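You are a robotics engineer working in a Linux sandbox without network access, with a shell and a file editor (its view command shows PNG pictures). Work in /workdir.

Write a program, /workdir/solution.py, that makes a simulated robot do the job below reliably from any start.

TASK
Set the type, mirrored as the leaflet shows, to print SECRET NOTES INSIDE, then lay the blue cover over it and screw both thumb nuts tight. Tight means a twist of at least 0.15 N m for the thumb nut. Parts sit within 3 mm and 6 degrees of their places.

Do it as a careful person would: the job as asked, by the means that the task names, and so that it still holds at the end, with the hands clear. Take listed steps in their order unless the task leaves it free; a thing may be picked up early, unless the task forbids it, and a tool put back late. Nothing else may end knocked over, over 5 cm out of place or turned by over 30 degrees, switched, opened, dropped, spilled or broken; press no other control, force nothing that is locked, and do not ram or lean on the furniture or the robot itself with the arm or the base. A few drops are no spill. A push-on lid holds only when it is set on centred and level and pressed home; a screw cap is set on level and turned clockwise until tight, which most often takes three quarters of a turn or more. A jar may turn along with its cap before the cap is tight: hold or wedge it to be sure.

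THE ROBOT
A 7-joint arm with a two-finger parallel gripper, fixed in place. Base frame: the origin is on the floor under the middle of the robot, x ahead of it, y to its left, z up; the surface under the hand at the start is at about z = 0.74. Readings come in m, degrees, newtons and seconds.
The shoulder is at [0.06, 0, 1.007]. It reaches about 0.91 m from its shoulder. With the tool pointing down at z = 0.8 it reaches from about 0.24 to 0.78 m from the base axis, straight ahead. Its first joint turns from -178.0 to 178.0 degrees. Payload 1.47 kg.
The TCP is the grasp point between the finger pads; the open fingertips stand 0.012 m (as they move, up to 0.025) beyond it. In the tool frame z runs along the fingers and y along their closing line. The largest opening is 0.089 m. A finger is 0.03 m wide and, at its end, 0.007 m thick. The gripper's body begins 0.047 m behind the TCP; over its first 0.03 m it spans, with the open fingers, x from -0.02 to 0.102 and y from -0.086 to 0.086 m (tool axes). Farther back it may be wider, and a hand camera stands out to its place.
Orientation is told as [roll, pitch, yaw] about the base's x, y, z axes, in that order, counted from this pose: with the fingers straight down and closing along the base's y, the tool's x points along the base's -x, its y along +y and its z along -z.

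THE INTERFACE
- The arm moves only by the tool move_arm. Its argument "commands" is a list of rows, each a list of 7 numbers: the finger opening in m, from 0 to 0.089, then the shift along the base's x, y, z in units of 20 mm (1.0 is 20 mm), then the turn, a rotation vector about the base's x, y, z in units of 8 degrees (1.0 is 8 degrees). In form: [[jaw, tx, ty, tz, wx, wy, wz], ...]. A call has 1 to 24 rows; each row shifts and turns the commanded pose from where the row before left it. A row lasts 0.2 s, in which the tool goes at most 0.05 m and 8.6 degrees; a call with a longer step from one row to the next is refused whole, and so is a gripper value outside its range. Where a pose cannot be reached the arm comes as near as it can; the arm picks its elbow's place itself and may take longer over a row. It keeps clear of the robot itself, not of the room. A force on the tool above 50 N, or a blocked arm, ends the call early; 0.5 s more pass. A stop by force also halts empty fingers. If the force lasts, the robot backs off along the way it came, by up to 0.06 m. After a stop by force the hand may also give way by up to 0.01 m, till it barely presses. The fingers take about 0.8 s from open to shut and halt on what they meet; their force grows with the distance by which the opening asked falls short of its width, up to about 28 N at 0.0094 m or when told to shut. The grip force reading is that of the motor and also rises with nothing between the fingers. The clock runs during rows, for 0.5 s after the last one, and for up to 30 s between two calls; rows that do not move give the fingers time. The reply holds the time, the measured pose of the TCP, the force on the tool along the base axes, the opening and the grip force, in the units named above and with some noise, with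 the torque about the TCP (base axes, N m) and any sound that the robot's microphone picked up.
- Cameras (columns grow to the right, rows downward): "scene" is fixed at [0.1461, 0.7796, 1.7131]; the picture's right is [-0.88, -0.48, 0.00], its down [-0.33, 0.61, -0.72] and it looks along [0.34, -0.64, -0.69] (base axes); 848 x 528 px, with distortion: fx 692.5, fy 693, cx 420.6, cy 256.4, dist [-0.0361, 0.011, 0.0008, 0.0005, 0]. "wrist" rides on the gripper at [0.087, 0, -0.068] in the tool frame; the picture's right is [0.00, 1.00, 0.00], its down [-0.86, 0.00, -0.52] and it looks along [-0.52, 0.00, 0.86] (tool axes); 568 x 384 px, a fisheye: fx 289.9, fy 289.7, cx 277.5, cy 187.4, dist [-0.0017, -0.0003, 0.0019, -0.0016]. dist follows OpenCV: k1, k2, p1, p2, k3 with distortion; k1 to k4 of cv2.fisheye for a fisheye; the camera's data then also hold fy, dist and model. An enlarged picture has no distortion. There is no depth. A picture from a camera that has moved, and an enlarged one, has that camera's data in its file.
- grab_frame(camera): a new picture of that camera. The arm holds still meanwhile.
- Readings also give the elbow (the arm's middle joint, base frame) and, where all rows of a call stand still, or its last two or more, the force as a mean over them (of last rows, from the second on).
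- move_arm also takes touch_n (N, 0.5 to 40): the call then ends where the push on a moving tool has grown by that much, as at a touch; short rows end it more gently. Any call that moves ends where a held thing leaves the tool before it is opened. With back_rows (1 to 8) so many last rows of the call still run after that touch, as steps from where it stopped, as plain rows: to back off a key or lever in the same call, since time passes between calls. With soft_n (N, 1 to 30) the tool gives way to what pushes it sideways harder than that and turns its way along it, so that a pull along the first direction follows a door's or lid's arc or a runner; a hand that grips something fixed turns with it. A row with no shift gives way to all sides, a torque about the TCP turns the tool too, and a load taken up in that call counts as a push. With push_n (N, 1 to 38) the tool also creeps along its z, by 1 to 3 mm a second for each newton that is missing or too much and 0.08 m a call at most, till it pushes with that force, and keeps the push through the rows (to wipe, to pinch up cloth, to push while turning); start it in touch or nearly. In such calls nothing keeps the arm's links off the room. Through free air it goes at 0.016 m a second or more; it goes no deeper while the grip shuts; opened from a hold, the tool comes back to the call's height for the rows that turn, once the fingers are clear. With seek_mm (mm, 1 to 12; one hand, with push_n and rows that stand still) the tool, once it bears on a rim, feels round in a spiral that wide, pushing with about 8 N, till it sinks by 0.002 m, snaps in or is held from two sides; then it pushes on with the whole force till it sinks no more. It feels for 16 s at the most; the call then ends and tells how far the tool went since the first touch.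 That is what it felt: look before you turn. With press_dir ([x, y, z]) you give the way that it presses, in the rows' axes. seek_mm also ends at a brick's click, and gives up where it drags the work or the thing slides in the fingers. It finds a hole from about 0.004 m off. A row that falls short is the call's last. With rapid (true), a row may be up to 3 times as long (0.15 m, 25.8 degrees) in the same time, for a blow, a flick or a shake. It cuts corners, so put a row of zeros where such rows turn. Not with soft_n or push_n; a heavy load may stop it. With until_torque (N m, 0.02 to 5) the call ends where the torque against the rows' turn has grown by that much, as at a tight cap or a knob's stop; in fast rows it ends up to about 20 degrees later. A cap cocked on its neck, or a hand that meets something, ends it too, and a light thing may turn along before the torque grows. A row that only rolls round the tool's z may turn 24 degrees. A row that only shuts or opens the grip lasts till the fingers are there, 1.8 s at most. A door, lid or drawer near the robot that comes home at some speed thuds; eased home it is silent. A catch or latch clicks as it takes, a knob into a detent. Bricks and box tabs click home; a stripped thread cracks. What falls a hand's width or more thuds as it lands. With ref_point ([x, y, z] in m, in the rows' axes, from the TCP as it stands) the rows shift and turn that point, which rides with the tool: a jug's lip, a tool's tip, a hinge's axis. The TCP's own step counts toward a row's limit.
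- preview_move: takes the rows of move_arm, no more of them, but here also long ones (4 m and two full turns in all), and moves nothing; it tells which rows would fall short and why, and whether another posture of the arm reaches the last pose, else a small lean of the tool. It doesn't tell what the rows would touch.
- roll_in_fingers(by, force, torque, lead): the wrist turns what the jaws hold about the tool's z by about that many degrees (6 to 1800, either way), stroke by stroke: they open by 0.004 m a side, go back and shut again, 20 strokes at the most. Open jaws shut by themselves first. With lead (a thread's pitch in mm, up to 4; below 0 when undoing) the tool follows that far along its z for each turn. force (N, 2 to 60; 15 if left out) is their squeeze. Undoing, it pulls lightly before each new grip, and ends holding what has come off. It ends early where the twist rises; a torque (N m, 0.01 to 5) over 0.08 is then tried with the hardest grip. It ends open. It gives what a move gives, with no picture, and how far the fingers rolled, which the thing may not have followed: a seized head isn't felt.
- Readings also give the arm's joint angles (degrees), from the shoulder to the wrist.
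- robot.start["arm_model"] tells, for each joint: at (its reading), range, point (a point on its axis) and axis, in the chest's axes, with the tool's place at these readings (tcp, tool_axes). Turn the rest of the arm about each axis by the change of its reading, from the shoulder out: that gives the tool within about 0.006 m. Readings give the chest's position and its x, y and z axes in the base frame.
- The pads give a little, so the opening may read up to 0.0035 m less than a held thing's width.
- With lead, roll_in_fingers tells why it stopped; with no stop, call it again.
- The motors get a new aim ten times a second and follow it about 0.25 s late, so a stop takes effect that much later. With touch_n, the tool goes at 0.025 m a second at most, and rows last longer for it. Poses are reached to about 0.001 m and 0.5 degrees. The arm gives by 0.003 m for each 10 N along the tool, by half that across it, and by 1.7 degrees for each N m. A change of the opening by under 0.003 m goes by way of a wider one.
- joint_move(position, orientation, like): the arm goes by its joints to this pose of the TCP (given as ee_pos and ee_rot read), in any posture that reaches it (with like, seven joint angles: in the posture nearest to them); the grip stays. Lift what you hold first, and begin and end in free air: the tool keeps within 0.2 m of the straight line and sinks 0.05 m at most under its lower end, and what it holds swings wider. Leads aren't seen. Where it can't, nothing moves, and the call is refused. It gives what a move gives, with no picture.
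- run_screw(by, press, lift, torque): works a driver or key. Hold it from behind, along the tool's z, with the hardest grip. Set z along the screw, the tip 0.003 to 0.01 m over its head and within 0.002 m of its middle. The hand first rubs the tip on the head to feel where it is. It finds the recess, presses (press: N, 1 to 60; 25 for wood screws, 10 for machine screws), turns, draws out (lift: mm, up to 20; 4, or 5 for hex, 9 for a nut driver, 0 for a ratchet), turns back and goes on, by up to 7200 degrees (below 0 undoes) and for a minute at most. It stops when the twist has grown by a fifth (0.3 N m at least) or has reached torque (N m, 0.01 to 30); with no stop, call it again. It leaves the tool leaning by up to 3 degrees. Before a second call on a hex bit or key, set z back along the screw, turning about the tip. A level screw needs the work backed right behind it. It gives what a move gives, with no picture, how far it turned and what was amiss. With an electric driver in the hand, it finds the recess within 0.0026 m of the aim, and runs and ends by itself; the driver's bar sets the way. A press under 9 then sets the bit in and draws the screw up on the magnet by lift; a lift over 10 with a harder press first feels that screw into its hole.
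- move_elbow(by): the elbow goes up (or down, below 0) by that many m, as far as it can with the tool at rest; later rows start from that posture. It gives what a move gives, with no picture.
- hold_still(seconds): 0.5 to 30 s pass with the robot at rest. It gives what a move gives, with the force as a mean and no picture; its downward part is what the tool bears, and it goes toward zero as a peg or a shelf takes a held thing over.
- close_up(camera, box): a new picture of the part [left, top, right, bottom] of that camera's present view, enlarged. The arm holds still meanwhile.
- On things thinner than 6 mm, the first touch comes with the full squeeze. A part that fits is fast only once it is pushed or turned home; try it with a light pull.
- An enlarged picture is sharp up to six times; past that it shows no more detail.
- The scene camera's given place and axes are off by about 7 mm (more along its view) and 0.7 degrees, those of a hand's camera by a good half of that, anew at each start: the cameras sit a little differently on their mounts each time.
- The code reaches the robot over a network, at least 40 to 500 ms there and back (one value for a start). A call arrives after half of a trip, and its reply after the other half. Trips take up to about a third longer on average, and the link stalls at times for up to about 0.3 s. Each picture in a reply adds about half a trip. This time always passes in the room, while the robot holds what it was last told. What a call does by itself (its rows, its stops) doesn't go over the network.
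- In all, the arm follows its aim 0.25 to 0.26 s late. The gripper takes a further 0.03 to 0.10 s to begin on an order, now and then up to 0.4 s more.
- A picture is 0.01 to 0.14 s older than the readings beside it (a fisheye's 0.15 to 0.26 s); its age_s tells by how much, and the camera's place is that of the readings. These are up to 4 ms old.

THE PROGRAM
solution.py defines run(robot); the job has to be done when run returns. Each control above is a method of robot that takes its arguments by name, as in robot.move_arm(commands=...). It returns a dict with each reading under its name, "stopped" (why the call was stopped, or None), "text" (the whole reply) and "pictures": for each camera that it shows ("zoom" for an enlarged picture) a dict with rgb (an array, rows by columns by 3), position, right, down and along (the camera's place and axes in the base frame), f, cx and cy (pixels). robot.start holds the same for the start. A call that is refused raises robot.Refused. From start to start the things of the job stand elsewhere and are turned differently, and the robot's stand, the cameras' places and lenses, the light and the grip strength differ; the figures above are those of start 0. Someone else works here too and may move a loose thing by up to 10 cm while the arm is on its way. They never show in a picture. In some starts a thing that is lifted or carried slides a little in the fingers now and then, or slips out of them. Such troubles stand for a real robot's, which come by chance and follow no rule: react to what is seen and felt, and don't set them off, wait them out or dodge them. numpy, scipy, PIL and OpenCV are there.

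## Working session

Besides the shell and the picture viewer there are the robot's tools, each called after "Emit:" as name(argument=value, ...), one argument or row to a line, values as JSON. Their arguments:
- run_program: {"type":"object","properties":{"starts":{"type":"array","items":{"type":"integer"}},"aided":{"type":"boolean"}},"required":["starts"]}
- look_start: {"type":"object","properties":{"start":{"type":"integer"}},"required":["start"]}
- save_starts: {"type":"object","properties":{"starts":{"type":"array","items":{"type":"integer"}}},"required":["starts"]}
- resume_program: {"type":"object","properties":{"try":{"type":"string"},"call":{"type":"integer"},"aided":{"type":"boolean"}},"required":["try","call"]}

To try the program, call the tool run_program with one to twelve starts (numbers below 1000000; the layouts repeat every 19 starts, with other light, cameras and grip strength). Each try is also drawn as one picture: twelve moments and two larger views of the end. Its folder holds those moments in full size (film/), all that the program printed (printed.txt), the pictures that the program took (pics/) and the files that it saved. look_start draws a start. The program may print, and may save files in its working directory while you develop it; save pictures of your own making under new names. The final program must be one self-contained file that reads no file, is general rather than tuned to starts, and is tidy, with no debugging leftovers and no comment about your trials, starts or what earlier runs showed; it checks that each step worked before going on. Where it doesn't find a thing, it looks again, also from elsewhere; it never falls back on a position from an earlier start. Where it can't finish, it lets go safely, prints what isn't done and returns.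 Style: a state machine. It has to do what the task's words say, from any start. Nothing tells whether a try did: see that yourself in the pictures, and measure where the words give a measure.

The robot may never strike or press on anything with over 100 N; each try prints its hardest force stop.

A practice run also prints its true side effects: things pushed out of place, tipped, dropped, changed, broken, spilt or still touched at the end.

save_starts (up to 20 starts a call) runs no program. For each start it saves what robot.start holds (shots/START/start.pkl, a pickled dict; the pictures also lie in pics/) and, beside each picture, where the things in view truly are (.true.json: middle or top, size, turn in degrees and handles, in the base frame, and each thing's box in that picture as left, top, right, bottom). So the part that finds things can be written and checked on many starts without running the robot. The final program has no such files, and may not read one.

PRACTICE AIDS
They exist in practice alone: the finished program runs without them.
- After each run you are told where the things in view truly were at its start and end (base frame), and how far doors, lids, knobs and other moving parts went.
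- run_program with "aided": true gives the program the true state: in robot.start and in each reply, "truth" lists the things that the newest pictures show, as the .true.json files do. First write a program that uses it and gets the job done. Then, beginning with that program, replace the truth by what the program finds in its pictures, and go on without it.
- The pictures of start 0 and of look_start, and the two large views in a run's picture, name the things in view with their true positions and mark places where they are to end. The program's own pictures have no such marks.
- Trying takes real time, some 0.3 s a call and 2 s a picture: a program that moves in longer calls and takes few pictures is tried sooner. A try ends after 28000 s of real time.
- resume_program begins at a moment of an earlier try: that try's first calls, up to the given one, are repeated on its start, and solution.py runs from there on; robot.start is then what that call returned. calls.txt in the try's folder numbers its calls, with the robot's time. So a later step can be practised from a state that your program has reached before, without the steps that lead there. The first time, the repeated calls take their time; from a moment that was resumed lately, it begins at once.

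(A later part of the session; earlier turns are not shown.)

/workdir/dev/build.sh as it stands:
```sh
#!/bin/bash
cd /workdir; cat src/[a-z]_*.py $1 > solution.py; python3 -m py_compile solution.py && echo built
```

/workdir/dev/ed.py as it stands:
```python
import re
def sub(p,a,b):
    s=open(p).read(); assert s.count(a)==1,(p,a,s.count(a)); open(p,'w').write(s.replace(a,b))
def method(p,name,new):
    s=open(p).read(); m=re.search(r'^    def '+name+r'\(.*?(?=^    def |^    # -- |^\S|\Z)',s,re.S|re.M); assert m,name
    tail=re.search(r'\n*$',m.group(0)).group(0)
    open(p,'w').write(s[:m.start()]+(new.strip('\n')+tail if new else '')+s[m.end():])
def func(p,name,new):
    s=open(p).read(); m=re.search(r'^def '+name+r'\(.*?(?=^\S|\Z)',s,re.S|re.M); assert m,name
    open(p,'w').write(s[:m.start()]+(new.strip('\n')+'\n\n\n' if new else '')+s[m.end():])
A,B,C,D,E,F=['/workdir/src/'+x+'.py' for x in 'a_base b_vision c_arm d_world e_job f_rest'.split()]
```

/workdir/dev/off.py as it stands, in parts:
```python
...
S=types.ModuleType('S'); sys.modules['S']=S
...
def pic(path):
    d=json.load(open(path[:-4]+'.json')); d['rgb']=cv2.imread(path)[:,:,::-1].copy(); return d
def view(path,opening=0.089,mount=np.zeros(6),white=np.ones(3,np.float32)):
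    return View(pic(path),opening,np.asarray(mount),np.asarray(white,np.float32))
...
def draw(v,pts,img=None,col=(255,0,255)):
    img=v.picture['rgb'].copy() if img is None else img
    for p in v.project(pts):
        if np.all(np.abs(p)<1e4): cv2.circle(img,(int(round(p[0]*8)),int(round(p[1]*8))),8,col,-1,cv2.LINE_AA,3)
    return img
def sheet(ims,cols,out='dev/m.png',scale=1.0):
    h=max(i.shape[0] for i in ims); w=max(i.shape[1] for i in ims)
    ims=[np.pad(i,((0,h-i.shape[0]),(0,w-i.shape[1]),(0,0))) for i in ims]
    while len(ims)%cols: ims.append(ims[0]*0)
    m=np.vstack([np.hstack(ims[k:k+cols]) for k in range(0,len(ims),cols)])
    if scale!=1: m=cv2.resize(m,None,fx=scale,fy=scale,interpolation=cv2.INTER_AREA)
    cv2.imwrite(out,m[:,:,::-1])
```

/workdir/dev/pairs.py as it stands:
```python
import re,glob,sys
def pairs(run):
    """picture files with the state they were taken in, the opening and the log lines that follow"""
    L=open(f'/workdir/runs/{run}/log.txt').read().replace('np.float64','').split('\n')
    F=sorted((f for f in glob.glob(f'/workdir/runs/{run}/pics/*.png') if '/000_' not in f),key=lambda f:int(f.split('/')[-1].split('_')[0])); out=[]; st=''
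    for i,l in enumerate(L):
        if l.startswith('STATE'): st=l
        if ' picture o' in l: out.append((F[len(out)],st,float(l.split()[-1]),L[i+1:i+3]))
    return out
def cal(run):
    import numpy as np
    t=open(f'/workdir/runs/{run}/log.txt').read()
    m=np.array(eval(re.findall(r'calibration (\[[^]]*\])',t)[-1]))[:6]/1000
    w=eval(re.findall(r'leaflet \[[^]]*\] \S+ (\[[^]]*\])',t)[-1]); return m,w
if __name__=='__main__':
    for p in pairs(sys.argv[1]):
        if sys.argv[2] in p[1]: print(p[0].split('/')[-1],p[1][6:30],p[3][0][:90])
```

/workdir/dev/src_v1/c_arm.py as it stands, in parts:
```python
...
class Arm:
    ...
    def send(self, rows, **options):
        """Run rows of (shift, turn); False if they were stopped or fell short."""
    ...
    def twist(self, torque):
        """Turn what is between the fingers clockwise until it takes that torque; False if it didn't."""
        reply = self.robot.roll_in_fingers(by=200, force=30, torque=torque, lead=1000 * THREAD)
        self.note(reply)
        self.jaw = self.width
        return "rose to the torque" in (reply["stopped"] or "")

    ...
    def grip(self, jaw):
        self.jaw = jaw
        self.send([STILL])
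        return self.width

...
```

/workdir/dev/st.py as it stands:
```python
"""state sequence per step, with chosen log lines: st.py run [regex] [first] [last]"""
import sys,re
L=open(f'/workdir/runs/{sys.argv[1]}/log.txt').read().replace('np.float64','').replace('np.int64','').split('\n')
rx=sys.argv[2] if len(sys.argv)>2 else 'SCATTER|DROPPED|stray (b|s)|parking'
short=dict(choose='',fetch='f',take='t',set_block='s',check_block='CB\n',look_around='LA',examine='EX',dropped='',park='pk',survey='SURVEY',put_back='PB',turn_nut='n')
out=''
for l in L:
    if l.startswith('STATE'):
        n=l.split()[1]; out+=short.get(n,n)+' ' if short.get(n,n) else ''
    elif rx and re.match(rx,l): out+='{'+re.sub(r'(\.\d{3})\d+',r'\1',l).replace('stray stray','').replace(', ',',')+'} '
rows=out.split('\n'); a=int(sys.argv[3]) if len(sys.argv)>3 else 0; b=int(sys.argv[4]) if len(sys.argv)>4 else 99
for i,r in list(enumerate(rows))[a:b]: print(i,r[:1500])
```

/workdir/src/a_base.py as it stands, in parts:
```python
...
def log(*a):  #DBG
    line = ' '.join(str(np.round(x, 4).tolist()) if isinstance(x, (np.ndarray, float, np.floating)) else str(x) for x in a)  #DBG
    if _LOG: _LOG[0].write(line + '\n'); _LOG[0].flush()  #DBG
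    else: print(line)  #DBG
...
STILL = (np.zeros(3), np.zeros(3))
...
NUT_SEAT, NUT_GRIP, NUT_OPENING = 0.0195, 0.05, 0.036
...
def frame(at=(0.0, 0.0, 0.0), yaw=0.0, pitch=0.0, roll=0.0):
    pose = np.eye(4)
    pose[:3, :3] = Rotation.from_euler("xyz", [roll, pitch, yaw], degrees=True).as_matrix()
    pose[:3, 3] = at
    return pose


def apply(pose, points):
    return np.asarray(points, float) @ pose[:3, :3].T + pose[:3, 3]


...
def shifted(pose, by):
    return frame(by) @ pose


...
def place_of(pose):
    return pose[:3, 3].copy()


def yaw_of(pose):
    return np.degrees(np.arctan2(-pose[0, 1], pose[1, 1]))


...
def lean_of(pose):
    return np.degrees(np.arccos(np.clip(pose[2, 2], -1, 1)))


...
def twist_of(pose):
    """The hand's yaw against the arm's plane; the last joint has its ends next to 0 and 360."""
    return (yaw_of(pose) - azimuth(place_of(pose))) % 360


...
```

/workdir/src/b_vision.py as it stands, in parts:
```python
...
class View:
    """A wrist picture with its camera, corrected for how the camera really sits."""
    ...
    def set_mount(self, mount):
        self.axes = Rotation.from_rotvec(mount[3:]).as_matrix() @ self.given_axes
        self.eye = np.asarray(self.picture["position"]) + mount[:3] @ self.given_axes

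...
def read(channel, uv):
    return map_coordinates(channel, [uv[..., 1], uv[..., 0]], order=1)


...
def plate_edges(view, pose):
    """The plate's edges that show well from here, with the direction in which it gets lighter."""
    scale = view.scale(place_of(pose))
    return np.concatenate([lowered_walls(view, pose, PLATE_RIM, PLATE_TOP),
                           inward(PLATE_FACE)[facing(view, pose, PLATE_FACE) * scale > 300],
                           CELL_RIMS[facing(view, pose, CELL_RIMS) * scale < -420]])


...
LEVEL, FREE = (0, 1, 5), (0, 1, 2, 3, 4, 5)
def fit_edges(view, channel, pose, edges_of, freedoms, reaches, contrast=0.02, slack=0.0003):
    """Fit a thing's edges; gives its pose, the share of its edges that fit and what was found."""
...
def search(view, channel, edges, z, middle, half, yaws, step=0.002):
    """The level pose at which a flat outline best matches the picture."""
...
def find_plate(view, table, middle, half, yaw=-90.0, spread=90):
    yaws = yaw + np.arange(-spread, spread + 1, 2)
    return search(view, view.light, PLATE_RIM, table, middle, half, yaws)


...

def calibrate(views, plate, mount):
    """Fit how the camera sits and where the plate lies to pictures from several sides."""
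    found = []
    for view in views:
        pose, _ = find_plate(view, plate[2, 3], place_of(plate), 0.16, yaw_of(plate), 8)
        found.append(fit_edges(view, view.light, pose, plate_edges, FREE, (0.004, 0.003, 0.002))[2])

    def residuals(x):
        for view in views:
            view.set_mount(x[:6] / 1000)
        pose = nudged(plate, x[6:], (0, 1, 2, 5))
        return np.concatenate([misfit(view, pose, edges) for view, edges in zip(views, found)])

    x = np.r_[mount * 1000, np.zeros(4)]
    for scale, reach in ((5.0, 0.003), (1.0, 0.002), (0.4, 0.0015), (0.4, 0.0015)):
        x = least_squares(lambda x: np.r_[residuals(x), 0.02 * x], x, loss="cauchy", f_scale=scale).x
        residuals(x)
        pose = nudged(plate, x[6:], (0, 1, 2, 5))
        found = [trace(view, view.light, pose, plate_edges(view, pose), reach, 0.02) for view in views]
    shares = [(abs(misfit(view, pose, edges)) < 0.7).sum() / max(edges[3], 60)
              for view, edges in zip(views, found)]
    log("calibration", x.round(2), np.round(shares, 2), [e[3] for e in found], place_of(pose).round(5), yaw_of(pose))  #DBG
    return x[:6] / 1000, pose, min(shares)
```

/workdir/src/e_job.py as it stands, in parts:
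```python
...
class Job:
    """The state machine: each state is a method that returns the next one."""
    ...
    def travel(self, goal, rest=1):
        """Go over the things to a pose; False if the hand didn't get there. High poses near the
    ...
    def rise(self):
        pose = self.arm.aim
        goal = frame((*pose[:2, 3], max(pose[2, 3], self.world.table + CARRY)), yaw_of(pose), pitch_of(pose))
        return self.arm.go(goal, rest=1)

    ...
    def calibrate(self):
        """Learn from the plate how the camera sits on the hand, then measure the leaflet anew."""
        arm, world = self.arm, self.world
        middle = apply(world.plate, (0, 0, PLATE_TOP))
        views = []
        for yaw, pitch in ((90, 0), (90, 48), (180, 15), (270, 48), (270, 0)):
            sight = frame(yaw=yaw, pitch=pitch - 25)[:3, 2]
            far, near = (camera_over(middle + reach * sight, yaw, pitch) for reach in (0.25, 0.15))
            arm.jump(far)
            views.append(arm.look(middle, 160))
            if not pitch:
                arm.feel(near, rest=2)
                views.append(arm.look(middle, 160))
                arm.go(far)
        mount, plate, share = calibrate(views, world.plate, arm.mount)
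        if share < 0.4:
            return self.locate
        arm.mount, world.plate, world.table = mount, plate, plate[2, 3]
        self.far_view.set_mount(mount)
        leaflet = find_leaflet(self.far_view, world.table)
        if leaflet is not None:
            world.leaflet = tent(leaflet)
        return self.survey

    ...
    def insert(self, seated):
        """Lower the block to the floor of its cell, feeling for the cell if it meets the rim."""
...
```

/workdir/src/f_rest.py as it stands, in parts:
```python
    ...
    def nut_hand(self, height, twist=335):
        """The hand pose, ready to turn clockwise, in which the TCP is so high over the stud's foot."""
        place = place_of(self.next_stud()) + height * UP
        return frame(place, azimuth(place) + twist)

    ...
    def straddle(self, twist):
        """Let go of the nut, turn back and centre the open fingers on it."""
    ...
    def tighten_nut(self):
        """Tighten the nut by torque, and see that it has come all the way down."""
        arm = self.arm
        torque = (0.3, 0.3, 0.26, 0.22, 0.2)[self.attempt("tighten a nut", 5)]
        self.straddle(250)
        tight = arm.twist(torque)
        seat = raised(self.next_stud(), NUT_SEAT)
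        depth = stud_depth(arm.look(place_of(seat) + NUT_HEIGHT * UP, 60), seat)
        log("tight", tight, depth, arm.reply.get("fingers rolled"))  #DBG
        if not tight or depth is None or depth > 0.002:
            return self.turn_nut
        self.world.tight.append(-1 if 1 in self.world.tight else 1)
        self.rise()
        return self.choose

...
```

```bash
cd /workdir && for s in 2 3; do grep -A9 "STATE tighten_nut" runs/023_start$s/log.txt | grep -v "picture\|^type\|^--" | sed 's/q \[[^]]*\]//' | cut -c1-330; done | tail -48
```

```text
   #660 t 1138.6 [0.5229, 0.1756, 0.7901] [-0.2, 0.0, -89.3] e [0.9, -0.3, -0.3] F [-0.6, -1.2, 0.3] Tz 0.03 w 0.0356 
plate [520.6936, 77.6789] -90.1829 share 0.6571
   #662 t 1140.5 [0.5213, 0.1754, 0.7901] [0.3, 0.1, -89.3] e [0.3, -0.4, -0.4] F [1.1, 0.7, 0.0] Tz -0.02 w 0.0356 
   #663 t 1141.5 [0.5207, 0.1751, 0.7905] [0.0, 0.0, -88.9] e [-0.1, -0.9, -0.2] F [0.4, 0.3, 0.7] Tz -0.01 w 0.0356 
   #664 t 1142.6 [0.5202, 0.1759, 0.79] [0.0, 0.0, -88.9] e [-0.7, -0.4, -0.6] F [0.6, 0.4, 0.7] Tz -0.03 w 0.0356 
   #665 t 1163.8 [0.5208, 0.1759, 0.7899] [0.4, -0.1, 88.8] e [0.0, 0.0, 0.0] F [-0.1, 0.0, 0.4] Tz 0.01 w 0.0407  fingers rolled: 200.0 strokes: 3
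STATE tighten_nut 1601 ('nut', [0.5456, -0.1453, 0.7403], 0)
   #677 t 1177.8 [0.5211, 0.176, 0.7909] [-0.1, -0.1, -6.5] e [0.2, 0.1, 1.0] F [-0.1, 1.0, -0.2] Tz -0.03 w 0.0357 
   #678 t 1179.2 [0.5209, 0.1756, 0.7902] [0.3, -0.2, -89.4] e [-0.2, -0.4, -0.7] F [0.8, 0.0, -0.2] Tz 0.01 w 0.0357 
   #679 t 1180.5 [0.5205, 0.1763, 0.7894] [0.3, -0.2, -89.0] e [-0.5, 0.3, -0.9] F [-0.4, 0.0, -0.2] Tz -0.01 w 0.0357 
plate [520.3023, 77.6652] -90.0831 share 0.8571
   #681 t 1182.0 [0.5207, 0.1762, 0.7907] [-0.3, 0.1, -89.0] e [-0.1, 0.6, -0.1] F [-0.8, -0.5, -0.2] Tz -0.02 w 0.0357 
   #682 t 1183.1 [0.521, 0.1754, 0.7903] [0.1, 0.2, -89.0] e [0.3, 0.1, -0.3] F [-0.7, 0.0, 0.2] Tz -0.02 w 0.0357 
   #683 t 1184.2 [0.5211, 0.1751, 0.7903] [0.2, 0.2, -89.0] e [0.8, -0.3, -0.3] F [0.2, -0.6, 0.1] Tz 0.02 w 0.0357 
   #684 t 1196.3 [0.5202, 0.1746, 0.7907] [0.0, 0.2, -99.3] e [0.0, 0.0, 0.0] F [-0.6, 0.1, -0.2] Tz 0.04 w 0.0405  fingers rolled: 2.0 strokes: 2 stopped: the twist at the wrist rose to the torque asked for
STATE tighten_nut 1393 ('nut', [0.3601, -0.1068, 0.7398], 0)
   #612 t 1018.9 [0.5159, -0.0138, 0.7885] [0.2, 0.2, 24.2] e [0.0, -0.1, 0.0] F [1.0, 0.6, -0.9] Tz 0.03 w 0.0358 
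   #613 t 1021.5 [0.5156, -0.0131, 0.7883] [-0.3, -0.3, -111.8] e [-0.3, 0.7, -0.2] F [0.4, 1.5, 0.4] Tz 0.02 w 0.0358 
   #614 t 1022.7 [0.5161, -0.0138, 0.7897] [0.1, -0.1, -112.0] e [0.2, 0.4, -0.0] F [-0.4, -0.1, -0.3] Tz 0.0 w 0.0358 
   #616 t 1023.9 [0.5151, -0.0137, 0.7896] [0.1, -0.1, -112.0] e [-0.5, 0.4, -0.2] F [-0.8, -0.4, 0.0] Tz -0.01 w 0.0358 
   #617 t 1036.3 [0.5153, -0.0136, 0.7895] [0.1, -0.1, -131.8] e [0.0, 0.0, 0.0] F [-0.1, 0.8, 0.1] Tz -0.01 w 0.0409  fingers rolled: 11.0 strokes: 2 stopped: the twist at the wrist rose to the torque asked for
stud 1.0 517
STATE tighten_nut 1609 ('nut', [0.3775, 0.3804, 0.7398], 0)
   #699 t 1159.8 [0.5163, 0.1815, 0.789] [-0.1, -0.1, -8.2] e [-0.1, 0.0, -0.1] F [-0.1, 0.3, 0.3] Tz 0.0 w 0.0355 
   #700 t 1161.2 [0.5166, 0.1813, 0.7892] [-0.1, 0.1, -88.5] e [0.3, -0.2, 0.2] F [0.2, -0.4, 0.6] Tz -0.01 w 0.0355 
   #701 t 1162.4 [0.5164, 0.1814, 0.7908] [-0.1, 0.1, -88.2] e [0.2, -0.1, 1.1] F [0.0, 0.4, -0.8] Tz 0.0 w 0.0355 
plate [515.3199, 83.1237] -90.2277 share 0.7429
   #703 t 1164.0 [0.5167, 0.1816, 0.7897] [-0.1, 0.1, -88.2] e [0.8, 0.3, 0.4] F [-0.3, -0.1, -0.1] Tz -0.01 w 0.0355 
   #704 t 1165.0 [0.5155, 0.1815, 0.7895] [-0.1, 0.1, -88.2] e [0.2, 0.4, 0.1] F [0.2, -0.1, 0.4] Tz 0.0 w 0.0355 
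   #705 t 1166.0 [0.5156, 0.1815, 0.7895] [-0.1, 0.1, -88.2] e [0.1, 0.7, -0.1] F [0.2, 0.4, -0.4] Tz 0.0 w 0.0355 
   #706 t 1185.3 [0.5162, 0.1805, 0.7887] [0.0, 0.1, 91.3] e [0.0, 0.0, 0.0] F [0.0, 0.6, -0.2] Tz -0.03 w 0.0407  fingers rolled: 200.0 strokes: 3
STATE tighten_nut 1670 ('nut', [0.3775, 0.3804, 0.7398], 0)
   #718 t 1198.0 [0.5164, 0.1813, 0.7902] [0.3, -0.1, -4.0] e [0.1, 0.1, 0.9] F [0.0, 0.3, 0.3] Tz -0.01 w 0.0356 
   #719 t 1199.5 [0.5167, 0.1809, 0.7894] [0.3, 0.2, -88.4] e [0.3, -0.4, -0.8] F [0.4, 0.2, 0.1] Tz 0.03 w 0.0356 
   #720 t 1200.6 [0.5152, 0.1814, 0.7896] [0.3, 0.2, -88.1] e [-0.6, 0.1, -0.2] F [0.1, -0.9, -0.5] Tz 0.02 w 0.0356 
plate [515.2434, 83.2144] -89.9618 share 0.7429
   #722 t 1220.0 [0.5146, 0.1811, 0.7895] [0.0, 0.1, 67.1] e [0.0, 0.0, 0.0] F [0.5, 0.3, -0.2] Tz 0.01 w 0.0398  fingers rolled: 200.0 strokes: 3
stud 0.975 523
stud ends [-1.8368, 1.121, 3.8055] 0.9588
STATE tighten_nut 1725 ('nut', [0.3775, 0.3804, 0.7398], 0)
   #731 t 1229.5 [0.5162, 0.1811, 0.7907] [0.2, 0.1, -4.3] e [1.0, -0.4, 1.0] F [0.0, 0.4, -0.3] Tz -0.01 w 0.0354 
   #732 t 1230.9 [0.5162, 0.181, 0.7907] [-0.3, 0.5, -88.6] e [0.0, -0.1, 0.0] F [0.0, -0.4, -0.3] Tz 0.0 w 0.0354 
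   #733 t 1232.0 [0.5153, 0.1813, 0.7896] [0.1, -0.1, -88.4] e [-0.2, 0.3, -0.1] F [-0.1, 0.1, 0.5] Tz 0.04 w 0.0354 
plate [515.0822, 82.9611] -89.8757 share 0.8571
   #735 t 1233.3 [0.5153, 0.1813, 0.7897] [0.1, -0.1, -88.4] e [0.1, 0.4, -0.1] F [0.0, 0.0, 0.4] Tz 0.01 w 0.0354 
   #736 t 1234.2 [0.5153, 0.1813, 0.7897] [0.1, -0.1, -88.4] e [0.3, 0.6, -0.2] F [0.5, -1.0, 0.0] Tz 0.02 w 0.0354 
   #737 t 1235.2 [0.5142, 0.1804, 0.7895] [0.1, -0.1, -88.4] e [-0.5, -0.1, -0.4] F [-1.1, 0.3, 0.5] Tz 0.04 w 0.0354 
   #738 t 1258.1 [0.5148, 0.1815, 0.7895] [-0.3, -0.1, -156.7] e [0.0, 0.0, 0.0] F [0.0, -0.5, 0.4] Tz -0.04 w 0.0406  fingers rolled: 61.0 strokes: 4 stopped: the twist at the wrist rose to the torque asked for
```

```bash
cd /workdir && cat > dev/t52.py <<'E'
import sys; sys.path.insert(0,'dev')
from off import *
from pairs import *
run='023_start10'; A=pairs(run); P=[p for p in A if 'calibrate' in p[1]][:7]
ims=[]
plate=frame((0.514,0.08,0.74),-90)
for f,st,op,_ in P:
    v=view(f,op)
    pose,sc=find_plate(v,0.74,place_of(plate),0.16,-90,8)
    p2,sh,found=fit_edges(v,v.light,pose,plate_edges,FREE,(0.004,0.003,0.002))
    print(f,place_of(pose).round(4),round(yaw_of(pose),1),round(sc,2),place_of(p2).round(4),round(lean_of(p2),1),round(sh,2))
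    img=draw(v,apply(p2,plate_edges(v,p2)[:,0])); ims.append(img)
sheet(ims,4,scale=0.7)
E
python3 dev/t52.py
```

```text
/workdir/runs/023_start10/pics/012_zoom.png [0.522 0.09  0.74 ] -88.0 0.62 [0.5226 0.0866 0.7403] 3.2 0.58
/workdir/runs/023_start10/pics/015_zoom.png [0.52  0.096 0.74 ] -88.0 0.49 [0.5186 0.0969 0.7372] 2.0 0.17
/workdir/runs/023_start10/pics/020_zoom.png [0.522 0.08  0.74 ] -92.0 0.61 [0.523  0.0819 0.7363] 3.4 0.59
/workdir/runs/023_start10/pics/023_zoom.png [0.556 0.086 0.74 ] -90.0 0.37 [0.5594 0.0841 0.7409] 0.2 0.32
/workdir/runs/023_start10/pics/028_zoom.png [0.524 0.08  0.74 ] -88.0 0.57 [0.5249 0.078  0.7364] 3.4 0.6
/workdir/runs/023_start10/pics/031_zoom.png [0.524 0.068 0.74 ] -92.0 0.62 [0.5259 0.0658 0.7376] 0.1 0.46
/workdir/runs/023_start10/pics/034_zoom.png [0.522 0.062 0.74 ] -92.0 0.47 [0.5208 0.0639 0.7377] 2.1 0.15
```

View /workdir/dev/m.png

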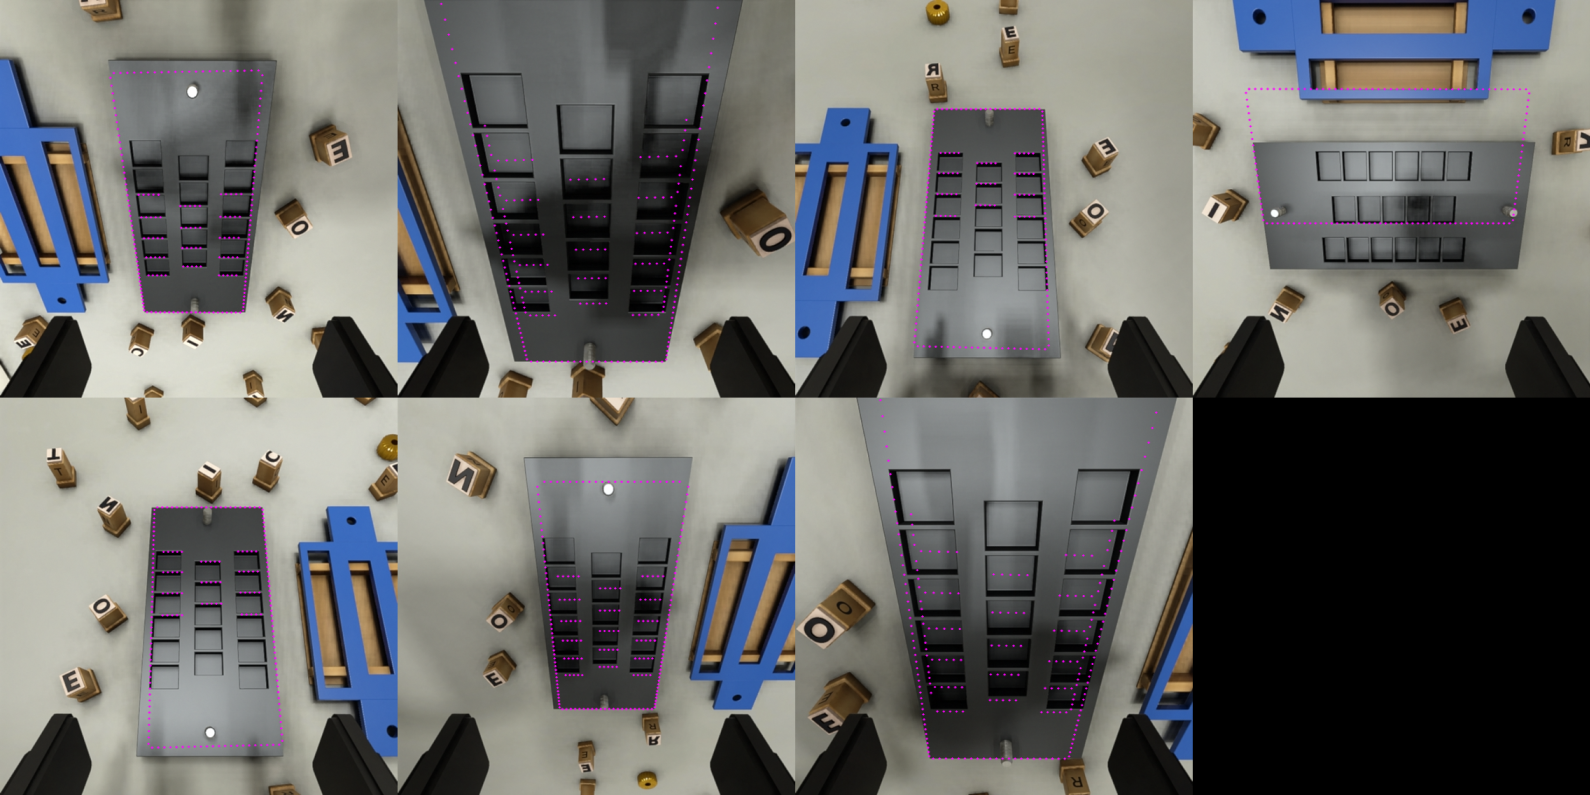

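```bash
cd /workdir && grep -h "^calibration" runs/0[12]*/log.txt | sed 's/\[np.*//' | cut -c13-140 | sort -u | awk '!s[substr($0,1,4)]++' | head -30
cat > dev/p51.py <<'E'
import sys; sys.path.insert(0,'dev')
from ed import *
sub(B,'''    found = []
    for view in views:
        pose, _ = find_plate(view, plate[2, 3], place_of(plate), 0.16, yaw_of(plate), 8)
        found.append(fit_edges(view, view.light, pose, plate_edges, FREE, (0.004, 0.003, 0.002))[2])

''','''    def matches(depth):
        for view in views:
            view.set_mount(np.r_[0, 0, depth, 0, 0, 0])
        return [find_plate(view, plate[2, 3], place_of(plate), 0.16, yaw_of(plate), 8) for view in views]

    depth = max(np.arange(-0.03, 0.031, 0.004), key=lambda depth: sum(score for _, score in matches(depth)))
    found = [fit_edges(view, view.light, pose, plate_edges, FREE, (0.004, 0.003, 0.002))[2]
             for view, (pose, _) in zip(views, matches(depth))]
    log("depth", depth)  #DBG

''')
sub(B,'def calibrate(views, plate, mount):','def calibrate(views, plate):')
sub(B,'    x = np.r_[mount * 1000, np.zeros(4)]\n','    x = np.r_[0, 0, 1000 * depth, np.zeros(7)]\n')
sub(E,'calibrate(views, world.plate, arm.mount)','calibrate(views, world.plate)')
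E
python3 dev/p51.py; cat > dev/t53.py <<'E'
import sys,re,time; sys.path.insert(0,'dev')
from off import *
from pairs import *
for run in sys.argv[1:]:
    A=pairs(run); P=[p for p in A if 'calibrate' in p[1]][:7]
    t=open(f'runs/{run}/log.txt').read(); m=re.search(r'plate found (\[[^]]*\]) (\S+)',t); plate=frame(eval(m.group(1)),float(m.group(2)))
    t0=time.time(); print(run); S.log=lambda *a:log(*a[:3])
    calibrate([view(f,op) for f,_,op,_ in P],plate); print(round(time.time()-t0,1),'s')
E
python3 dev/t53.py 023_start10 023_start11 023_start2 023_start3
```

```text
[-0.63, -1.34, -0.42, 8.52, 4.0, -7.13, -2.54, 2.01, 0.17, -0.43] [0.79, 0.98, 0.83, 0.64, 0.77, 0.98, 0.99] 
[-1.41, -0.83, -0.55, 6.89, 0.79, -2.81, -0.6, -3.98, -0.06, -0.13] [0.89, 0.99, 0.87, 0.73, 0.8, 0.96, 0.98] 
[-10.06, -12.76, -5.07, 26.5, -40.2, 80.07, -0.5, 5.75, 7.38, 5.57] [0.15, 0.39, 0.33, 0.14, 0.36, 0.32, 0.13] 
[-2.15, -0.22, -5.17, 8.59, -6.08, -6.35, 5.92, -3.52, -0.01, 0.04] [0.82, 0.98, 0.87, 0.71, 0.72, 0.98, 0.98] 
[-3.06, -8.36, -13.3, 7.23, -12.62, 19.13, -0.22, 12.83, 11.25, 1.19] [0.11, 0.41, 0.2, 0.0, 0.31, 0.1, 0.36] 
[-9.58, -12.63, -5.74, 26.41, -37.27, 75.91, -0.49, 5.76, 7.9, 5.27] [0.16, 0.38, 0.34, 0.15, 0.36, 0.32, 0.12] 
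[0.07, -10.93, -13.28, 19.92, 8.41, -31.66, 0.42, 10.62, 10.7, -2.13] [0.1, 0.27, 0.33, 0.0, 0.23, 0.14, 0.2] 
[0.83, 1.29, -3.05, -0.37, -5.29, 4.21, 8.22, -0.39, 0.22, 0.2] [0.98, 1.0, 0.9, 0.68, 0.81, 0.99, 0.97] 
[1.33, -0.84, -6.93, 4.7, -10.21, 3.66, 4.58, 0.77, 0.35, 0.24] [0.89, 0.95, 0.98, 0.72, 0.82, 1.0, 0.99] 
[1.57, -0.97, -6.95, 4.52, -9.45, 5.57, 4.54, 0.74, 0.24, 0.34] [0.84, 0.99, 0.94, 0.73, 0.81, 1.0, 0.99] 
[1.61, -0.27, -9.37, 1.47, -10.61, 0.32, 10.32, -0.33, 0.28, -0.06] [0.94, 0.99, 0.91, 0.74, 0.9, 1.0, 0.99] 
[1.74, -2.39, 2.09, 7.61, -7.87, 0.72, 5.63, 1.84, 0.46, 0.1] [0.86, 0.99, 0.94, 0.74, 0.89, 0.93, 0.99] 
[1.8, -1.23, -6.8, 5.73, -8.43, 2.27, 4.39, -1.2, 0.09, 0.14] [0.87, 0.99, 0.96, 0.61, 0.84, 1.0, 0.99] 
[1.96, -0.42, -2.68, 2.75, 2.42, 3.8, 1.55, 3.61, 0.16, -0.18] [0.81, 0.99, 0.93, 0.79, 0.83, 0.97, 0.99] 
[2.01, -1.05, -6.93, 5.34, -6.8, -2.33, 4.5, 0.75, 0.19, -0.14] [0.87, 0.99, 0.95, 0.73, 0.85, 1.0, 0.99] 
[2.1, 0.44, -8.49, -5.0, -7.56, -6.3, 8.37, 3.42, 0.26, -1.73] [0.92, 0.97, 0.92, 0.74, 0.81, 1.0, 0.99] 
[2.27, -0.94, -6.51, 4.4, -5.88, -0.84, 4.42, 0.59, -0.08, -0.06] [0.78, 0.98, 0.87, 0.88, 0.99] 
[2.34, -0.6, -2.66, 3.19, 3.62, 8.59, 1.51, 3.51, 0.05, 0.04] [0.83, 0.98, 0.93, 0.76, 0.85, 1.0, 0.98] 
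[2.4, 0.31, -8.23, -4.42, -5.59, -8.06, 8.28, 5.35, 0.02, -1.85] [0.92, 0.97, 0.96, 0.75, 0.99] 
023_start10
depth 0.014
calibration [-0.92, -6.1, 10.49, 1.3, 0.01, 4.36, 0.01, 6.54, 0.22, 0.24] [0.81, 0.96, 0.95, 0.74, 0.85, 1.0, 0.98]
14.3 s
023_start11
depth 0.006
calibration [1.74, -2.38, 2.09, 7.61, -7.87, 0.7, 5.63, 1.84, 0.46, 0.1] [0.86, 0.99, 0.94, 0.74, 0.89, 0.93, 0.99]
14.7 s
023_start2
depth -0.002
calibration [1.33, -0.84, -6.93, 4.7, -10.21, 3.66, 4.58, 0.77, 0.35, 0.24] [0.89, 0.95, 0.98, 0.72, 0.82, 1.0, 0.99]
14.4 s
023_start3
depth 0.002
calibration [-1.87, -1.07, -0.36, 7.62, -1.44, -0.77, -0.52, 0.09, -0.25, 0.03] [0.85, 0.99, 0.83, 0.69, 0.79, 1.0, 0.99]
14.6 s
```

```bash
cd /workdir && cat > dev/t54.py <<'E'
import sys,re,time; sys.path.insert(0,'dev')
from off import *
from pairs import *
rng=np.random.default_rng(1)
for run in sys.argv[1:]:
  for k in range(4):
    A=pairs(run); P=[p for p in A if 'calibrate' in p[1]][:7]
    t=open(f'runs/{run}/log.txt').read(); m=re.search(r'plate found (\[[^]]*\]) (\S+)',t); plate=frame(eval(m.group(1)),float(m.group(2)))
    d=rng.normal(0,1,3)*[0.005,0.005,0.009]; r=rng.normal(0,0.01,3); V=[]
    for f,_,op,_ in P:
        p=pic(f); ax=np.array([p['right'],p['down'],p['along']]); p['position']=np.array(p['position'])-d@ax
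        p['right'],p['down'],p['along']=Rotation.from_rotvec(-r).as_matrix()@ax
        V.append(View(p,op,np.zeros(6),np.ones(3,np.float32)))
    S.log=lambda *a:None
    mount,pl,sh=calibrate(V,shifted(plate,np.r_[rng.normal(0,0.006,2),0])); print(run,(d*1000).round(1),((mount-np.r_[d,r])*1000).round(1),place_of(pl).round(4),round(sh,2))
E
python3 dev/t54.py 023_start10 023_start2 & python3 dev/t54.py 023_start11 023_start3; wait; grep -ih "sound\|heard\|crack" runs/023*/log.txt | sed 's/.*\] //' | sort | uniq -c
```

```text
023_start11 [1.7 4.1 3. ] [ 1.7 -2.5  2.1  7.6 -7.9  0.7] [0.5698 0.0304 0.7405] 0.74
023_start11 [1.8 1.5 0.3] [ 1.8 -2.4  2.1  7.6 -7.9  0.7] [0.5698 0.0304 0.7405] 0.74
023_start11 [ 0.2 -1.5 -7. ] [ 1.8 -2.4  2.1  7.6 -7.9  0.7] [0.5698 0.0304 0.7405] 0.74
023_start11 [-13.6  -9.4  -1.6] [ 1.7 -2.4  2.   7.6 -7.9  0.7] [0.5698 0.0304 0.7405] 0.74
023_start3 [-1.9 10.2  5.8] [-2.  -1.1 -0.4  7.6 -1.4 -0.7] [0.5201 0.0805 0.7398] 0.69
023_start3 [-6.1 -3.4 -0.6] [-1.9 -1.1 -0.4  7.6 -1.4 -0.8] [0.5201 0.0805 0.7398] 0.69
023_start3 [3.  4.5 2.9] [-1.9 -1.1 -0.3  7.6 -1.4 -0.7] [0.5201 0.0805 0.7398] 0.69
023_start3 [  4.6  -0.1 -11.2] [-1.9 -1.  -0.4  7.6 -1.5 -0.8] [0.5201 0.0805 0.7398] 0.69
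023_start10 [1.7 4.1 3. ] [-1.  -6.3 10.5  1.3 -0.   4.4] [0.5205 0.08   0.7402] 0.74
023_start10 [1.8 1.5 0.3] [-0.8 -6.  10.5  1.3  0.   4.4] [0.5205 0.08   0.7402] 0.74
023_start10 [ 0.2 -1.5 -7. ] [-0.9 -6.1 10.5  1.3  0.   4.4] [0.5205 0.08   0.7402] 0.74
023_start10 [-13.6  -9.4  -1.6] [-1.  -6.1 10.4  1.3  0.   4.4] [0.5205 0.08   0.7402] 0.74
023_start2 [-1.9 10.2  5.8] [  1.2  -0.9  -7.    4.8 -10.2   3.8] [0.5208 0.0794 0.7403] 0.72
023_start2 [-6.1 -3.4 -0.6] [  1.3  -0.8  -7.    4.7 -10.2   3.6] [0.5208 0.0794 0.7403] 0.72
023_start2 [3.  4.5 2.9] [  1.3  -0.8  -6.9   4.7 -10.2   3.7] [0.5208 0.0794 0.7403] 0.72
023_start2 [  4.6  -0.1 -11.2] [  1.3  -0.8  -6.9   4.7 -10.2   3.6] [0.5208 0.0794 0.7403] 0.72
```

```bash
cd /workdir && python3 - <<'E'
import sys; sys.path.insert(0,'dev')
from ed import *
sub(F,'(0.3, 0.3, 0.26, 0.22, 0.2)','(0.26, 0.26, 0.23, 0.2, 0.2)')
sub(C,'roll_in_fingers(by=200,','roll_in_fingers(by=120,')
E
cat > dev/x6.py <<'E'

# dev: measure the twist that turns each nut on, then back
def _probe():
    orig=Job.finish
    def finish(self):
        arm,w=self.arm,self.world
        for side,tight in ((1,[]),(-1,[1])):
            w.tight=tight; arm.jaw=NUT_OPENING
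            self.travel(self.nut_hand(NUT_GRIP+0.03,250)); self.straddle(250); arm.grip(0.0)
            out=[]
            for k in range(14):
                arm.send([(np.zeros(3),1.0*arm.aim[:3,2])]+[STILL]*2); out.append((round(twist_of(arm.pose)-250,1),arm.reply['ft_torque'][2]))
            log("UNDO",side,out)
            arm.grip(NUT_OPENING); self.rise()
        w.tight=[1,-1]
        return orig(self)
    Job.finish=finish
_probe()
E
dev/build.sh dev/x6.py
```

```text
built
```

Emit:
run_program(
  starts=[10,12,13,14],
)

```text
start 10: the program ran to its end; ended at 2450 s after 964 calls; force stops 0; side effects: none; picture: runs/024_start10/film.png
truly, at the start (base frame, m): type block middle [0.452, -0.295, 0.756], turned -61.0 degrees; type block middle [0.414, 0.019, 0.756], turned -153.0 degrees; type block middle [0.585, 0.243, 0.756], turned -127.0 degrees; type block middle [0.577, -0.07, 0.756], turned -175.0 degrees; type block middle [0.499, -0.121, 0.756], turned 11.0 degrees; type block middle [0.582, 0.375, 0.756], turned 44.0 degrees; type block middle [0.672, -0.254, 0.756], turned 140.0 degrees; type block middle [0.431, 0.082, 0.756], turned -51.0 degrees; type block middle [0.365, 0.248, 0.756], turned -172.0 degrees; type block middle [0.621, 0.444, 0.756], turned 75.0 degrees; type block middle [0.498, -0.203, 0.756], turned 85.0 degrees; type block middle [0.522, 0.228, 0.756], turned 53.0 degrees; type block middle [0.427, 0.185, 0.756], turned -34.0 degrees; type block middle [0.721, 0.378, 0.756], turned 131.0 degrees; type block middle [0.439, 0.337, 0.756], turned -140.0 degrees; type block middle [0.39, 0.45, 0.756], turned 119.0 degrees
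truly, at the end (base frame, m): type block middle [0.516, 0.123, 0.766], turned -92.0 degrees; type block middle [0.547, 0.045, 0.764], turned -92.0 degrees; type block middle [0.547, 0.067, 0.764], turned -92.0 degrees; type block middle [0.548, 0.088, 0.764], turned -92.0 degrees; type block middle [0.549, 0.11, 0.764], turned -92.0 degrees; type block middle [0.503, 0.079, 0.766], turned -92.0 degrees; type block middle [0.672, -0.254, 0.756], turned 140.0 degrees; type block middle [0.389, 0.123, 0.756], turned -70.0 degrees; type block middle [0.55, 0.132, 0.764], turned -92.0 degrees; type block middle [0.621, 0.444, 0.756], turned 75.0 degrees; type block middle [0.546, 0.023, 0.764], turned -92.0 degrees; type block middle [0.4, 0.043, 0.756], turned -173.0 degrees; type block middle [0.514, 0.04, 0.768], turned 97.0 degrees; type block middle [0.721, 0.378, 0.756], turned 131.0 degrees; type block middle [0.439, 0.337, 0.756], turned -140.0 degrees; type block middle [0.39, 0.45, 0.756], turned 119.0 degrees
Stopped: could not tell what lies about. Not done: 6 blocks are not set, the cover is not on, 2 thumb nuts are not tight.

start 12: the program ran to its end; ended at 1176 s after 717 calls; force stops 0; side effects: none; picture: runs/024_start12/film.png
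truly, at the start (base frame, m): type block middle [0.804, 0.069, 0.756], turned -161.0 degrees; type block middle [0.603, -0.211, 0.756], turned 116.0 degrees; type block middle [0.542, 0.365, 0.756], turned 148.0 degrees; type block middle [0.696, -0.242, 0.756], turned 40.0 degrees; type block middle [0.37, -0.097, 0.756], turned 7.0 degrees; type block middle [0.686, 0.257, 0.756], turned 47.0 degrees; type block middle [0.478, -0.006, 0.756], turned -44.0 degrees; type block middle [0.536, -0.291, 0.756], turned -86.0 degrees; type block middle [0.408, 0.134, 0.756], turned -35.0 degrees; type block middle [0.466, 0.065, 0.756], turned -57.0 degrees; type block middle [0.792, -0.195, 0.756], turned -166.0 degrees; type block middle [0.701, 0.145, 0.756], turned 149.0 degrees; type block middle [0.733, -0.182, 0.756], turned -82.0 degrees; type block middle [0.81, 0.138, 0.756], turned 80.0 degrees; type block middle [0.669, 0.208, 0.756], turned 81.0 degrees; type block middle [0.42, 0.007, 0.756], turned 143.0 degrees
truly, at the end (base frame, m): type block middle [0.605, -0.076, 0.764], turned -90.0 degrees; type block middle [0.568, 0.001, 0.764], turned -90.0 degrees; type block middle [0.605, -0.032, 0.764], turned -90.0 degrees; type block middle [0.605, -0.01, 0.764], turned -90.0 degrees; type block middle [0.532, 0.035, 0.764], turned -90.0 degrees; type block middle [0.568, -0.021, 0.764], turned -90.0 degrees; type block middle [0.568, -0.065, 0.764], turned 90.0 degrees; type block middle [0.568, -0.043, 0.764], turned 90.0 degrees; type block middle [0.605, 0.034, 0.764], turned -90.0 degrees; type block middle [0.605, -0.054, 0.764], turned -91.0 degrees; type block middle [0.569, 0.023, 0.764], turned -90.0 degrees; type block middle [0.531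, -0.076, 0.764], turned -90.0 degrees; type block middle [0.531, -0.053, 0.764], turned 90.0 degrees; type block middle [0.532, -0.031, 0.764], turned -90.0 degrees; type block middle [0.531, -0.01, 0.764], turned -91.0 degrees; type block middle [0.531, 0.012, 0.764], turned -90.0 degrees
The type is set, the cover lies on it and both thumb nuts are tight.

start 13: the program ran to its end; ended at 1504 s after 738 calls; force stops 0; side effects: none; picture: runs/024_start13/film.png
truly, at the start (base frame, m): type block middle [0.396, 0.161, 0.756], turned 170.0 degrees; type block middle [0.359, -0.07, 0.756], turned 135.0 degrees; type block middle [0.621, 0.234, 0.756], turned -142.0 degrees; type block middle [0.431, -0.144, 0.756], turned -174.0 degrees; type block middle [0.381, 0.034, 0.756], turned -155.0 degrees; type block middle [0.524, 0.327, 0.756], turned 87.0 degrees; type block middle [0.428, -0.268, 0.756], turned 110.0 degrees; type block middle [0.617, -0.122, 0.756], turned 82.0 degrees; type block middle [0.566, 0.396, 0.756], turned 83.0 degrees; type block middle [0.68, -0.161, 0.756], turned 4.0 degrees; type block middle [0.411, -0.091, 0.756], turned -74.0 degrees; type block middle [0.473, 0.27, 0.756], turned -21.0 degrees; type block middle [0.65, -0.256, 0.756], turned -128.0 degrees; type block middle [0.595, 0.31, 0.756], turned 172.0 degrees; type block middle [0.474, 0.465, 0.756], turned 170.0 degrees; type block middle [0.43, 0.058, 0.756], turned -175.0 degrees
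truly, at the end (base frame, m): type block middle [0.554, 0.024, 0.764], turned -91.0 degrees; type block middle [0.555, 0.111, 0.764], turned -91.0 degrees; type block middle [0.554, 0.068, 0.764], turned -91.0 degrees; type block middle [0.555, 0.089, 0.764], turned -91.0 degrees; type block middle [0.554, 0.046, 0.764], turned -91.0 degrees; type block middle [0.555, 0.133, 0.764], turned -91.0 degrees; type block middle [0.517, 0.035, 0.764], turned -91.0 degrees; type block middle [0.517, 0.057, 0.764], turned -91.0 degrees; type block middle [0.517, 0.079, 0.764], turned -91.0 degrees; type block middle [0.518, 0.101, 0.764], turned -91.0 degrees; type block middle [0.518, 0.123, 0.764], turned -91.0 degrees; type block middle [0.48, 0.025, 0.764], turned 89.0 degrees; type block middle [0.48, 0.046, 0.764], turned 89.0 degrees; type block middle [0.48, 0.069, 0.764], turned -91.0 degrees; type block middle [0.48, 0.091, 0.764], turned -91.0 degrees; type block middle [0.481, 0.112, 0.764], turned -91.0 degrees
The type is set, the cover lies on it and both thumb nuts are tight.

start 14: the program ran to its end; ended at 1998 s after 1075 calls; force stops 0; side effects: none; picture: runs/024_start14/film.png
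truly, at the start (base frame, m): type block middle [0.544, -0.319, 0.756], turned 42.0 degrees; type block middle [0.519, -0.365, 0.756], turned 26.0 degrees; type block middle [0.449, 0.022, 0.756], turned 36.0 degrees; type block middle [0.673, -0.371, 0.756], turned -127.0 degrees; type block middle [0.735, -0.431, 0.756], turned -33.0 degrees; type block middle [0.679, 0.14, 0.756], turned -159.0 degrees; type block middle [0.562, -0.448, 0.756], turned -89.0 degrees; type block middle [0.435, -0.256, 0.756], turned -175.0 degrees; type block middle [0.81, -0.061, 0.756], turned -177.0 degrees; type block middle [0.481, -0.048, 0.756], turned -173.0 degrees; type block middle [0.533, -0.275, 0.756], turned 71.0 degrees; type block middle [0.797, 0.041, 0.756], turned -78.0 degrees; type block middle [0.63, -0.271, 0.756], turned 60.0 degrees; type block middle [0.726, 0.167, 0.756], turned 90.0 degrees; type block middle [0.497, 0.037, 0.756], turned -86.0 degrees; type block middle [0.411, -0.111, 0.756], turned 52.0 degrees
truly, at the end (base frame, m): type block middle [0.568, -0.077, 0.764], turned -90.0 degrees; type block middle [0.568, -0.099, 0.764], turned -90.0 degrees; type block middle [0.605, -0.132, 0.764], turned -90.0 degrees; type block middle [0.605, -0.11, 0.764], turned -90.0 degrees; type block middle [0.531, -0.066, 0.764], turned -90.0 degrees; type block middle [0.605, -0.066, 0.764], turned -90.0 degrees; type block middle [0.532, -0.154, 0.764], turned 90.0 degrees; type block middle [0.568, -0.143, 0.764], turned 90.0 degrees; type block middle [0.568, -0.121, 0.764], turned -90.0 degrees; type block middle [0.605, -0.154, 0.764], turned -90.0 degrees; type block middle [0.605, -0.176, 0.764], turned -90.0 degrees; type block middle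 [0.531, -0.11, 0.764], turned 90.0 degrees; type block middle [0.569, -0.165, 0.764], turned -90.0 degrees; type block middle [0.531, -0.132, 0.764], turned -90.0 degrees; type block middle [0.532, -0.176, 0.764], turned 90.0 degrees; type block middle [0.531, -0.088, 0.764], turned -90.0 degrees
The type is set, the cover lies on it and both thumb nuts are tight.
```

```bash
cd /workdir; cat > dev/rep.sh <<'E'
#!/bin/bash
# short report: only the steps that were not plain
for r in "$@"; do echo "== $r"; python3 /workdir/dev/st.py $r 'DROPPED|stray (b|s)|tight |UNDO|missing \{.[A-Za-z]' | grep -v '^[0-9]*  f t s CB$' | grep -v '^[0-9]*  f f t pk f t s CB$'| grep -v '^[0-9]*  f t pk f t s CB$' | cut -c1-${W:-900}; done
E
chmod +x dev/rep.sh; W=1500 dev/rep.sh $(ls runs | grep ^024)
```

```text
== 024_start10
0 locate calibrate SURVEY f t s CB
5  f t s s CB
11  f t s s PB pk LA f t s CB
12  LA EX { block [0.481,0.021,0.751] [-0.0,0.26,0.97] [-0.02,-0.97,0.26] 0.958} f t pk f t s PB pk LA f t s s PB pk LA EX { block [0.513,0.056,0.776] [-0.34,-0.88,-0.33] [0.93,-0.26,-0.26] 0.884} EX { nut [0.515,0.111,0.774] [-0.89,0.05,0.46] [-0.46,-0.21,-0.86] 0.884} f t LA EX { block [0.506,0.032,0.773] [0.11,0.99,-0.1] [-0.93,0.14,0.34] 0.910} EX { block [0.513,0.122,0.781] [-0.28,-0.86,-0.44] [0.93,-0.13,-0.34] 0.971} f t LA EX { block [0.506,0.032,0.776] [0.07,0.96,-0.26] [-0.93,0.16,0.32] 0.955} EX { block [0.514,0.123,0.782] [-0.24,-0.89,-0.4] [0.93,-0.09,-0.35] 0.973} f t LA EX { block [0.509,0.033,0.781] [-0.06,0.93,-0.35] [-0.96,0.04,0.27] 0.966} EX { block [0.515,0.122,0.784] [-0.3,-0.83,-0.46] [0.93,-0.14,-0.35] 0.984} f t LA EX { block [0.511,0.033,0.782] [-0.21,0.92,-0.34] [-0.92,-0.07,0.38] 0.976} EX { block [0.515,0.122,0.784] [-0.31,-0.83,-0.47] [0.92,-0.13,-0.38] 0.976}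 EX { block [0.511,0.034,0.785] [-0.12,0.86,-0.5] [-0.96,0.03,0.28] 0.980} f t LA EX { block [0.511,0.035,0.788] [-0.1,0.8,-0.6] [-0.97,0.05,0.24] 0.985} EX { block [0.514,0.123,0.783] [-0.27,-0.86,-0.44] [0.93,-0.12,-0.34] 0.979} f t pk LA EX { block [0.507,0.037,0.752] [0.4,-0.07,0.92] [0.09,1.0,0.03] 0.982} EX { block [0.505,0.076,0.777] [0.28,0.91,-0.29] [-0.45,-0.15,-0.88] 0.915} EX { block [0.395,0.103,0.748] [-0.3,0.95,-0.03] [0.02,-0.03,-1.0] 0.975} EX { block [0.515,0.122,0.787] [-0.27,-0.81,-0.52] [0.93,-0.07,-0.37] 0.951} f t pk f t LA EX { block [0.512,0.046,0.786] [-0.3,-0.34,-0
== 024_start12
0 locate calibrate SURVEY f LA EX EX EX f f f f f t pk f t s CB
17  check_type f t carry_cover lay_cover check_cover f t start_nut thread_nut n n n n n n n tighten_nut {tight True 0.000 2.0} f t start_nut thread_nut n n n n n n tighten_nut {tight True 0.000 11.0} finish {UNDO 1 [((0.5),-0.27),((1.4),-0.24),((2.6),-0.24),((3.6),-0.2),((4.5),-0.12),((5.7),-0.26),((6.5),-0.13),((7.7),-0.19),((8.5),-0.22),((9.7),-0.22),((10.6),-0.18),((11.9),-0.07),((12.7),-0.2),((13.6),-0.13)]} {UNDO -1 [((0.7),-0.1),((1.6),-0.05),((2.9),0.01),((3.9),-0.03),((4.9),-0.06),((5.8),-0.06),((6.9),-0.03),((8.0),0.08),((9.0),-0.04),((9.9),-0.03),((10.9),0.0),((11.8),-0.14),((12.6),-0.1),((13.7),-0.16)]} 
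== 024_start13
0 locate calibrate SURVEY {missing {'nut': 1}} EX f t LA f f t pk f t s CB
2  f t s s CB
7  f LA EX f t s CB
14  f f t s CB
17  check_type f t carry_cover lay_cover check_cover f t start_nut thread_nut n n n n n n tighten_nut {tight True 0.000 17.0} f t start_nut thread_nut start_nut thread_nut n n n n n n tighten_nut {tight True 0.000 2.0} finish {UNDO 1 [((0.8),-0.04),((1.8),-0.08),((3.1),-0.08),((3.9),0.03),((5.1),-0.06),((6.1),0.02),((7.3),-0.02),((7.8),-0.02),((9.0),-0.03),((9.9),-0.15),((10.7),-0.17),((11.9),-0.22),((12.6),-0.19),((13.7),-0.23)]} {UNDO -1 [((0.9),0.02),((1.7),-0.09),((2.7),-0.04),((3.6),-0.04),((4.9),-0.11),((5.8),-0.09),((7.1),-0.06),((7.7),-0.05),((8.9),0.0),((9.9),-0.01),((11.0),-0.07),((11.9),-0.1),((12.8),-0.16),((13.7),-0.16)]} 
== 024_start14
0 locate calibrate SURVEY f t s CB
1  f LA EX f LA EX f LA EX f LA EX f LA EX f LA EX f LA EX f LA EX f LA EX f LA EX f LA EX f LA EX f LA EX f LA EX f t s CB
13  f t s PB pk LA f t s CB
14  f t pk f t s PB pk LA f t s CB
16  f t pk f t s PB pk LA f LA EX f t s CB
17  check_type f t carry_cover lay_cover check_cover f t start_nut thread_nut n n n n n n tighten_nut {tight True 0.000 2.0} f t start_nut thread_nut n n n n n n n tighten_nut {tight True 0.000 2.0} finish {UNDO 1 [((0.7),-0.12),((1.6),-0.11),((2.6),-0.18),((3.8),-0.13),((4.7),-0.04),((5.6),-0.14),((6.7),-0.07),((7.6),-0.1),((8.8),-0.05),((9.7),-0.12),((10.6),-0.1),((11.7),-0.09),((12.7),-0.09),((13.6),-0.01)]} {UNDO -1 [((0.4),-0.08),((1.3),-0.17),((2.6),-0.19),((3.5),-0.09),((4.4),-0.23),((5.5),-0.23),((6.3),-0.18),((7.4),-0.16),((8.4),-0.14),((9.4),-0.12),((10.5),-0.14),((11.4),-0.13),((12.4),-0.09),((13.6),-0.09)]} 
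```

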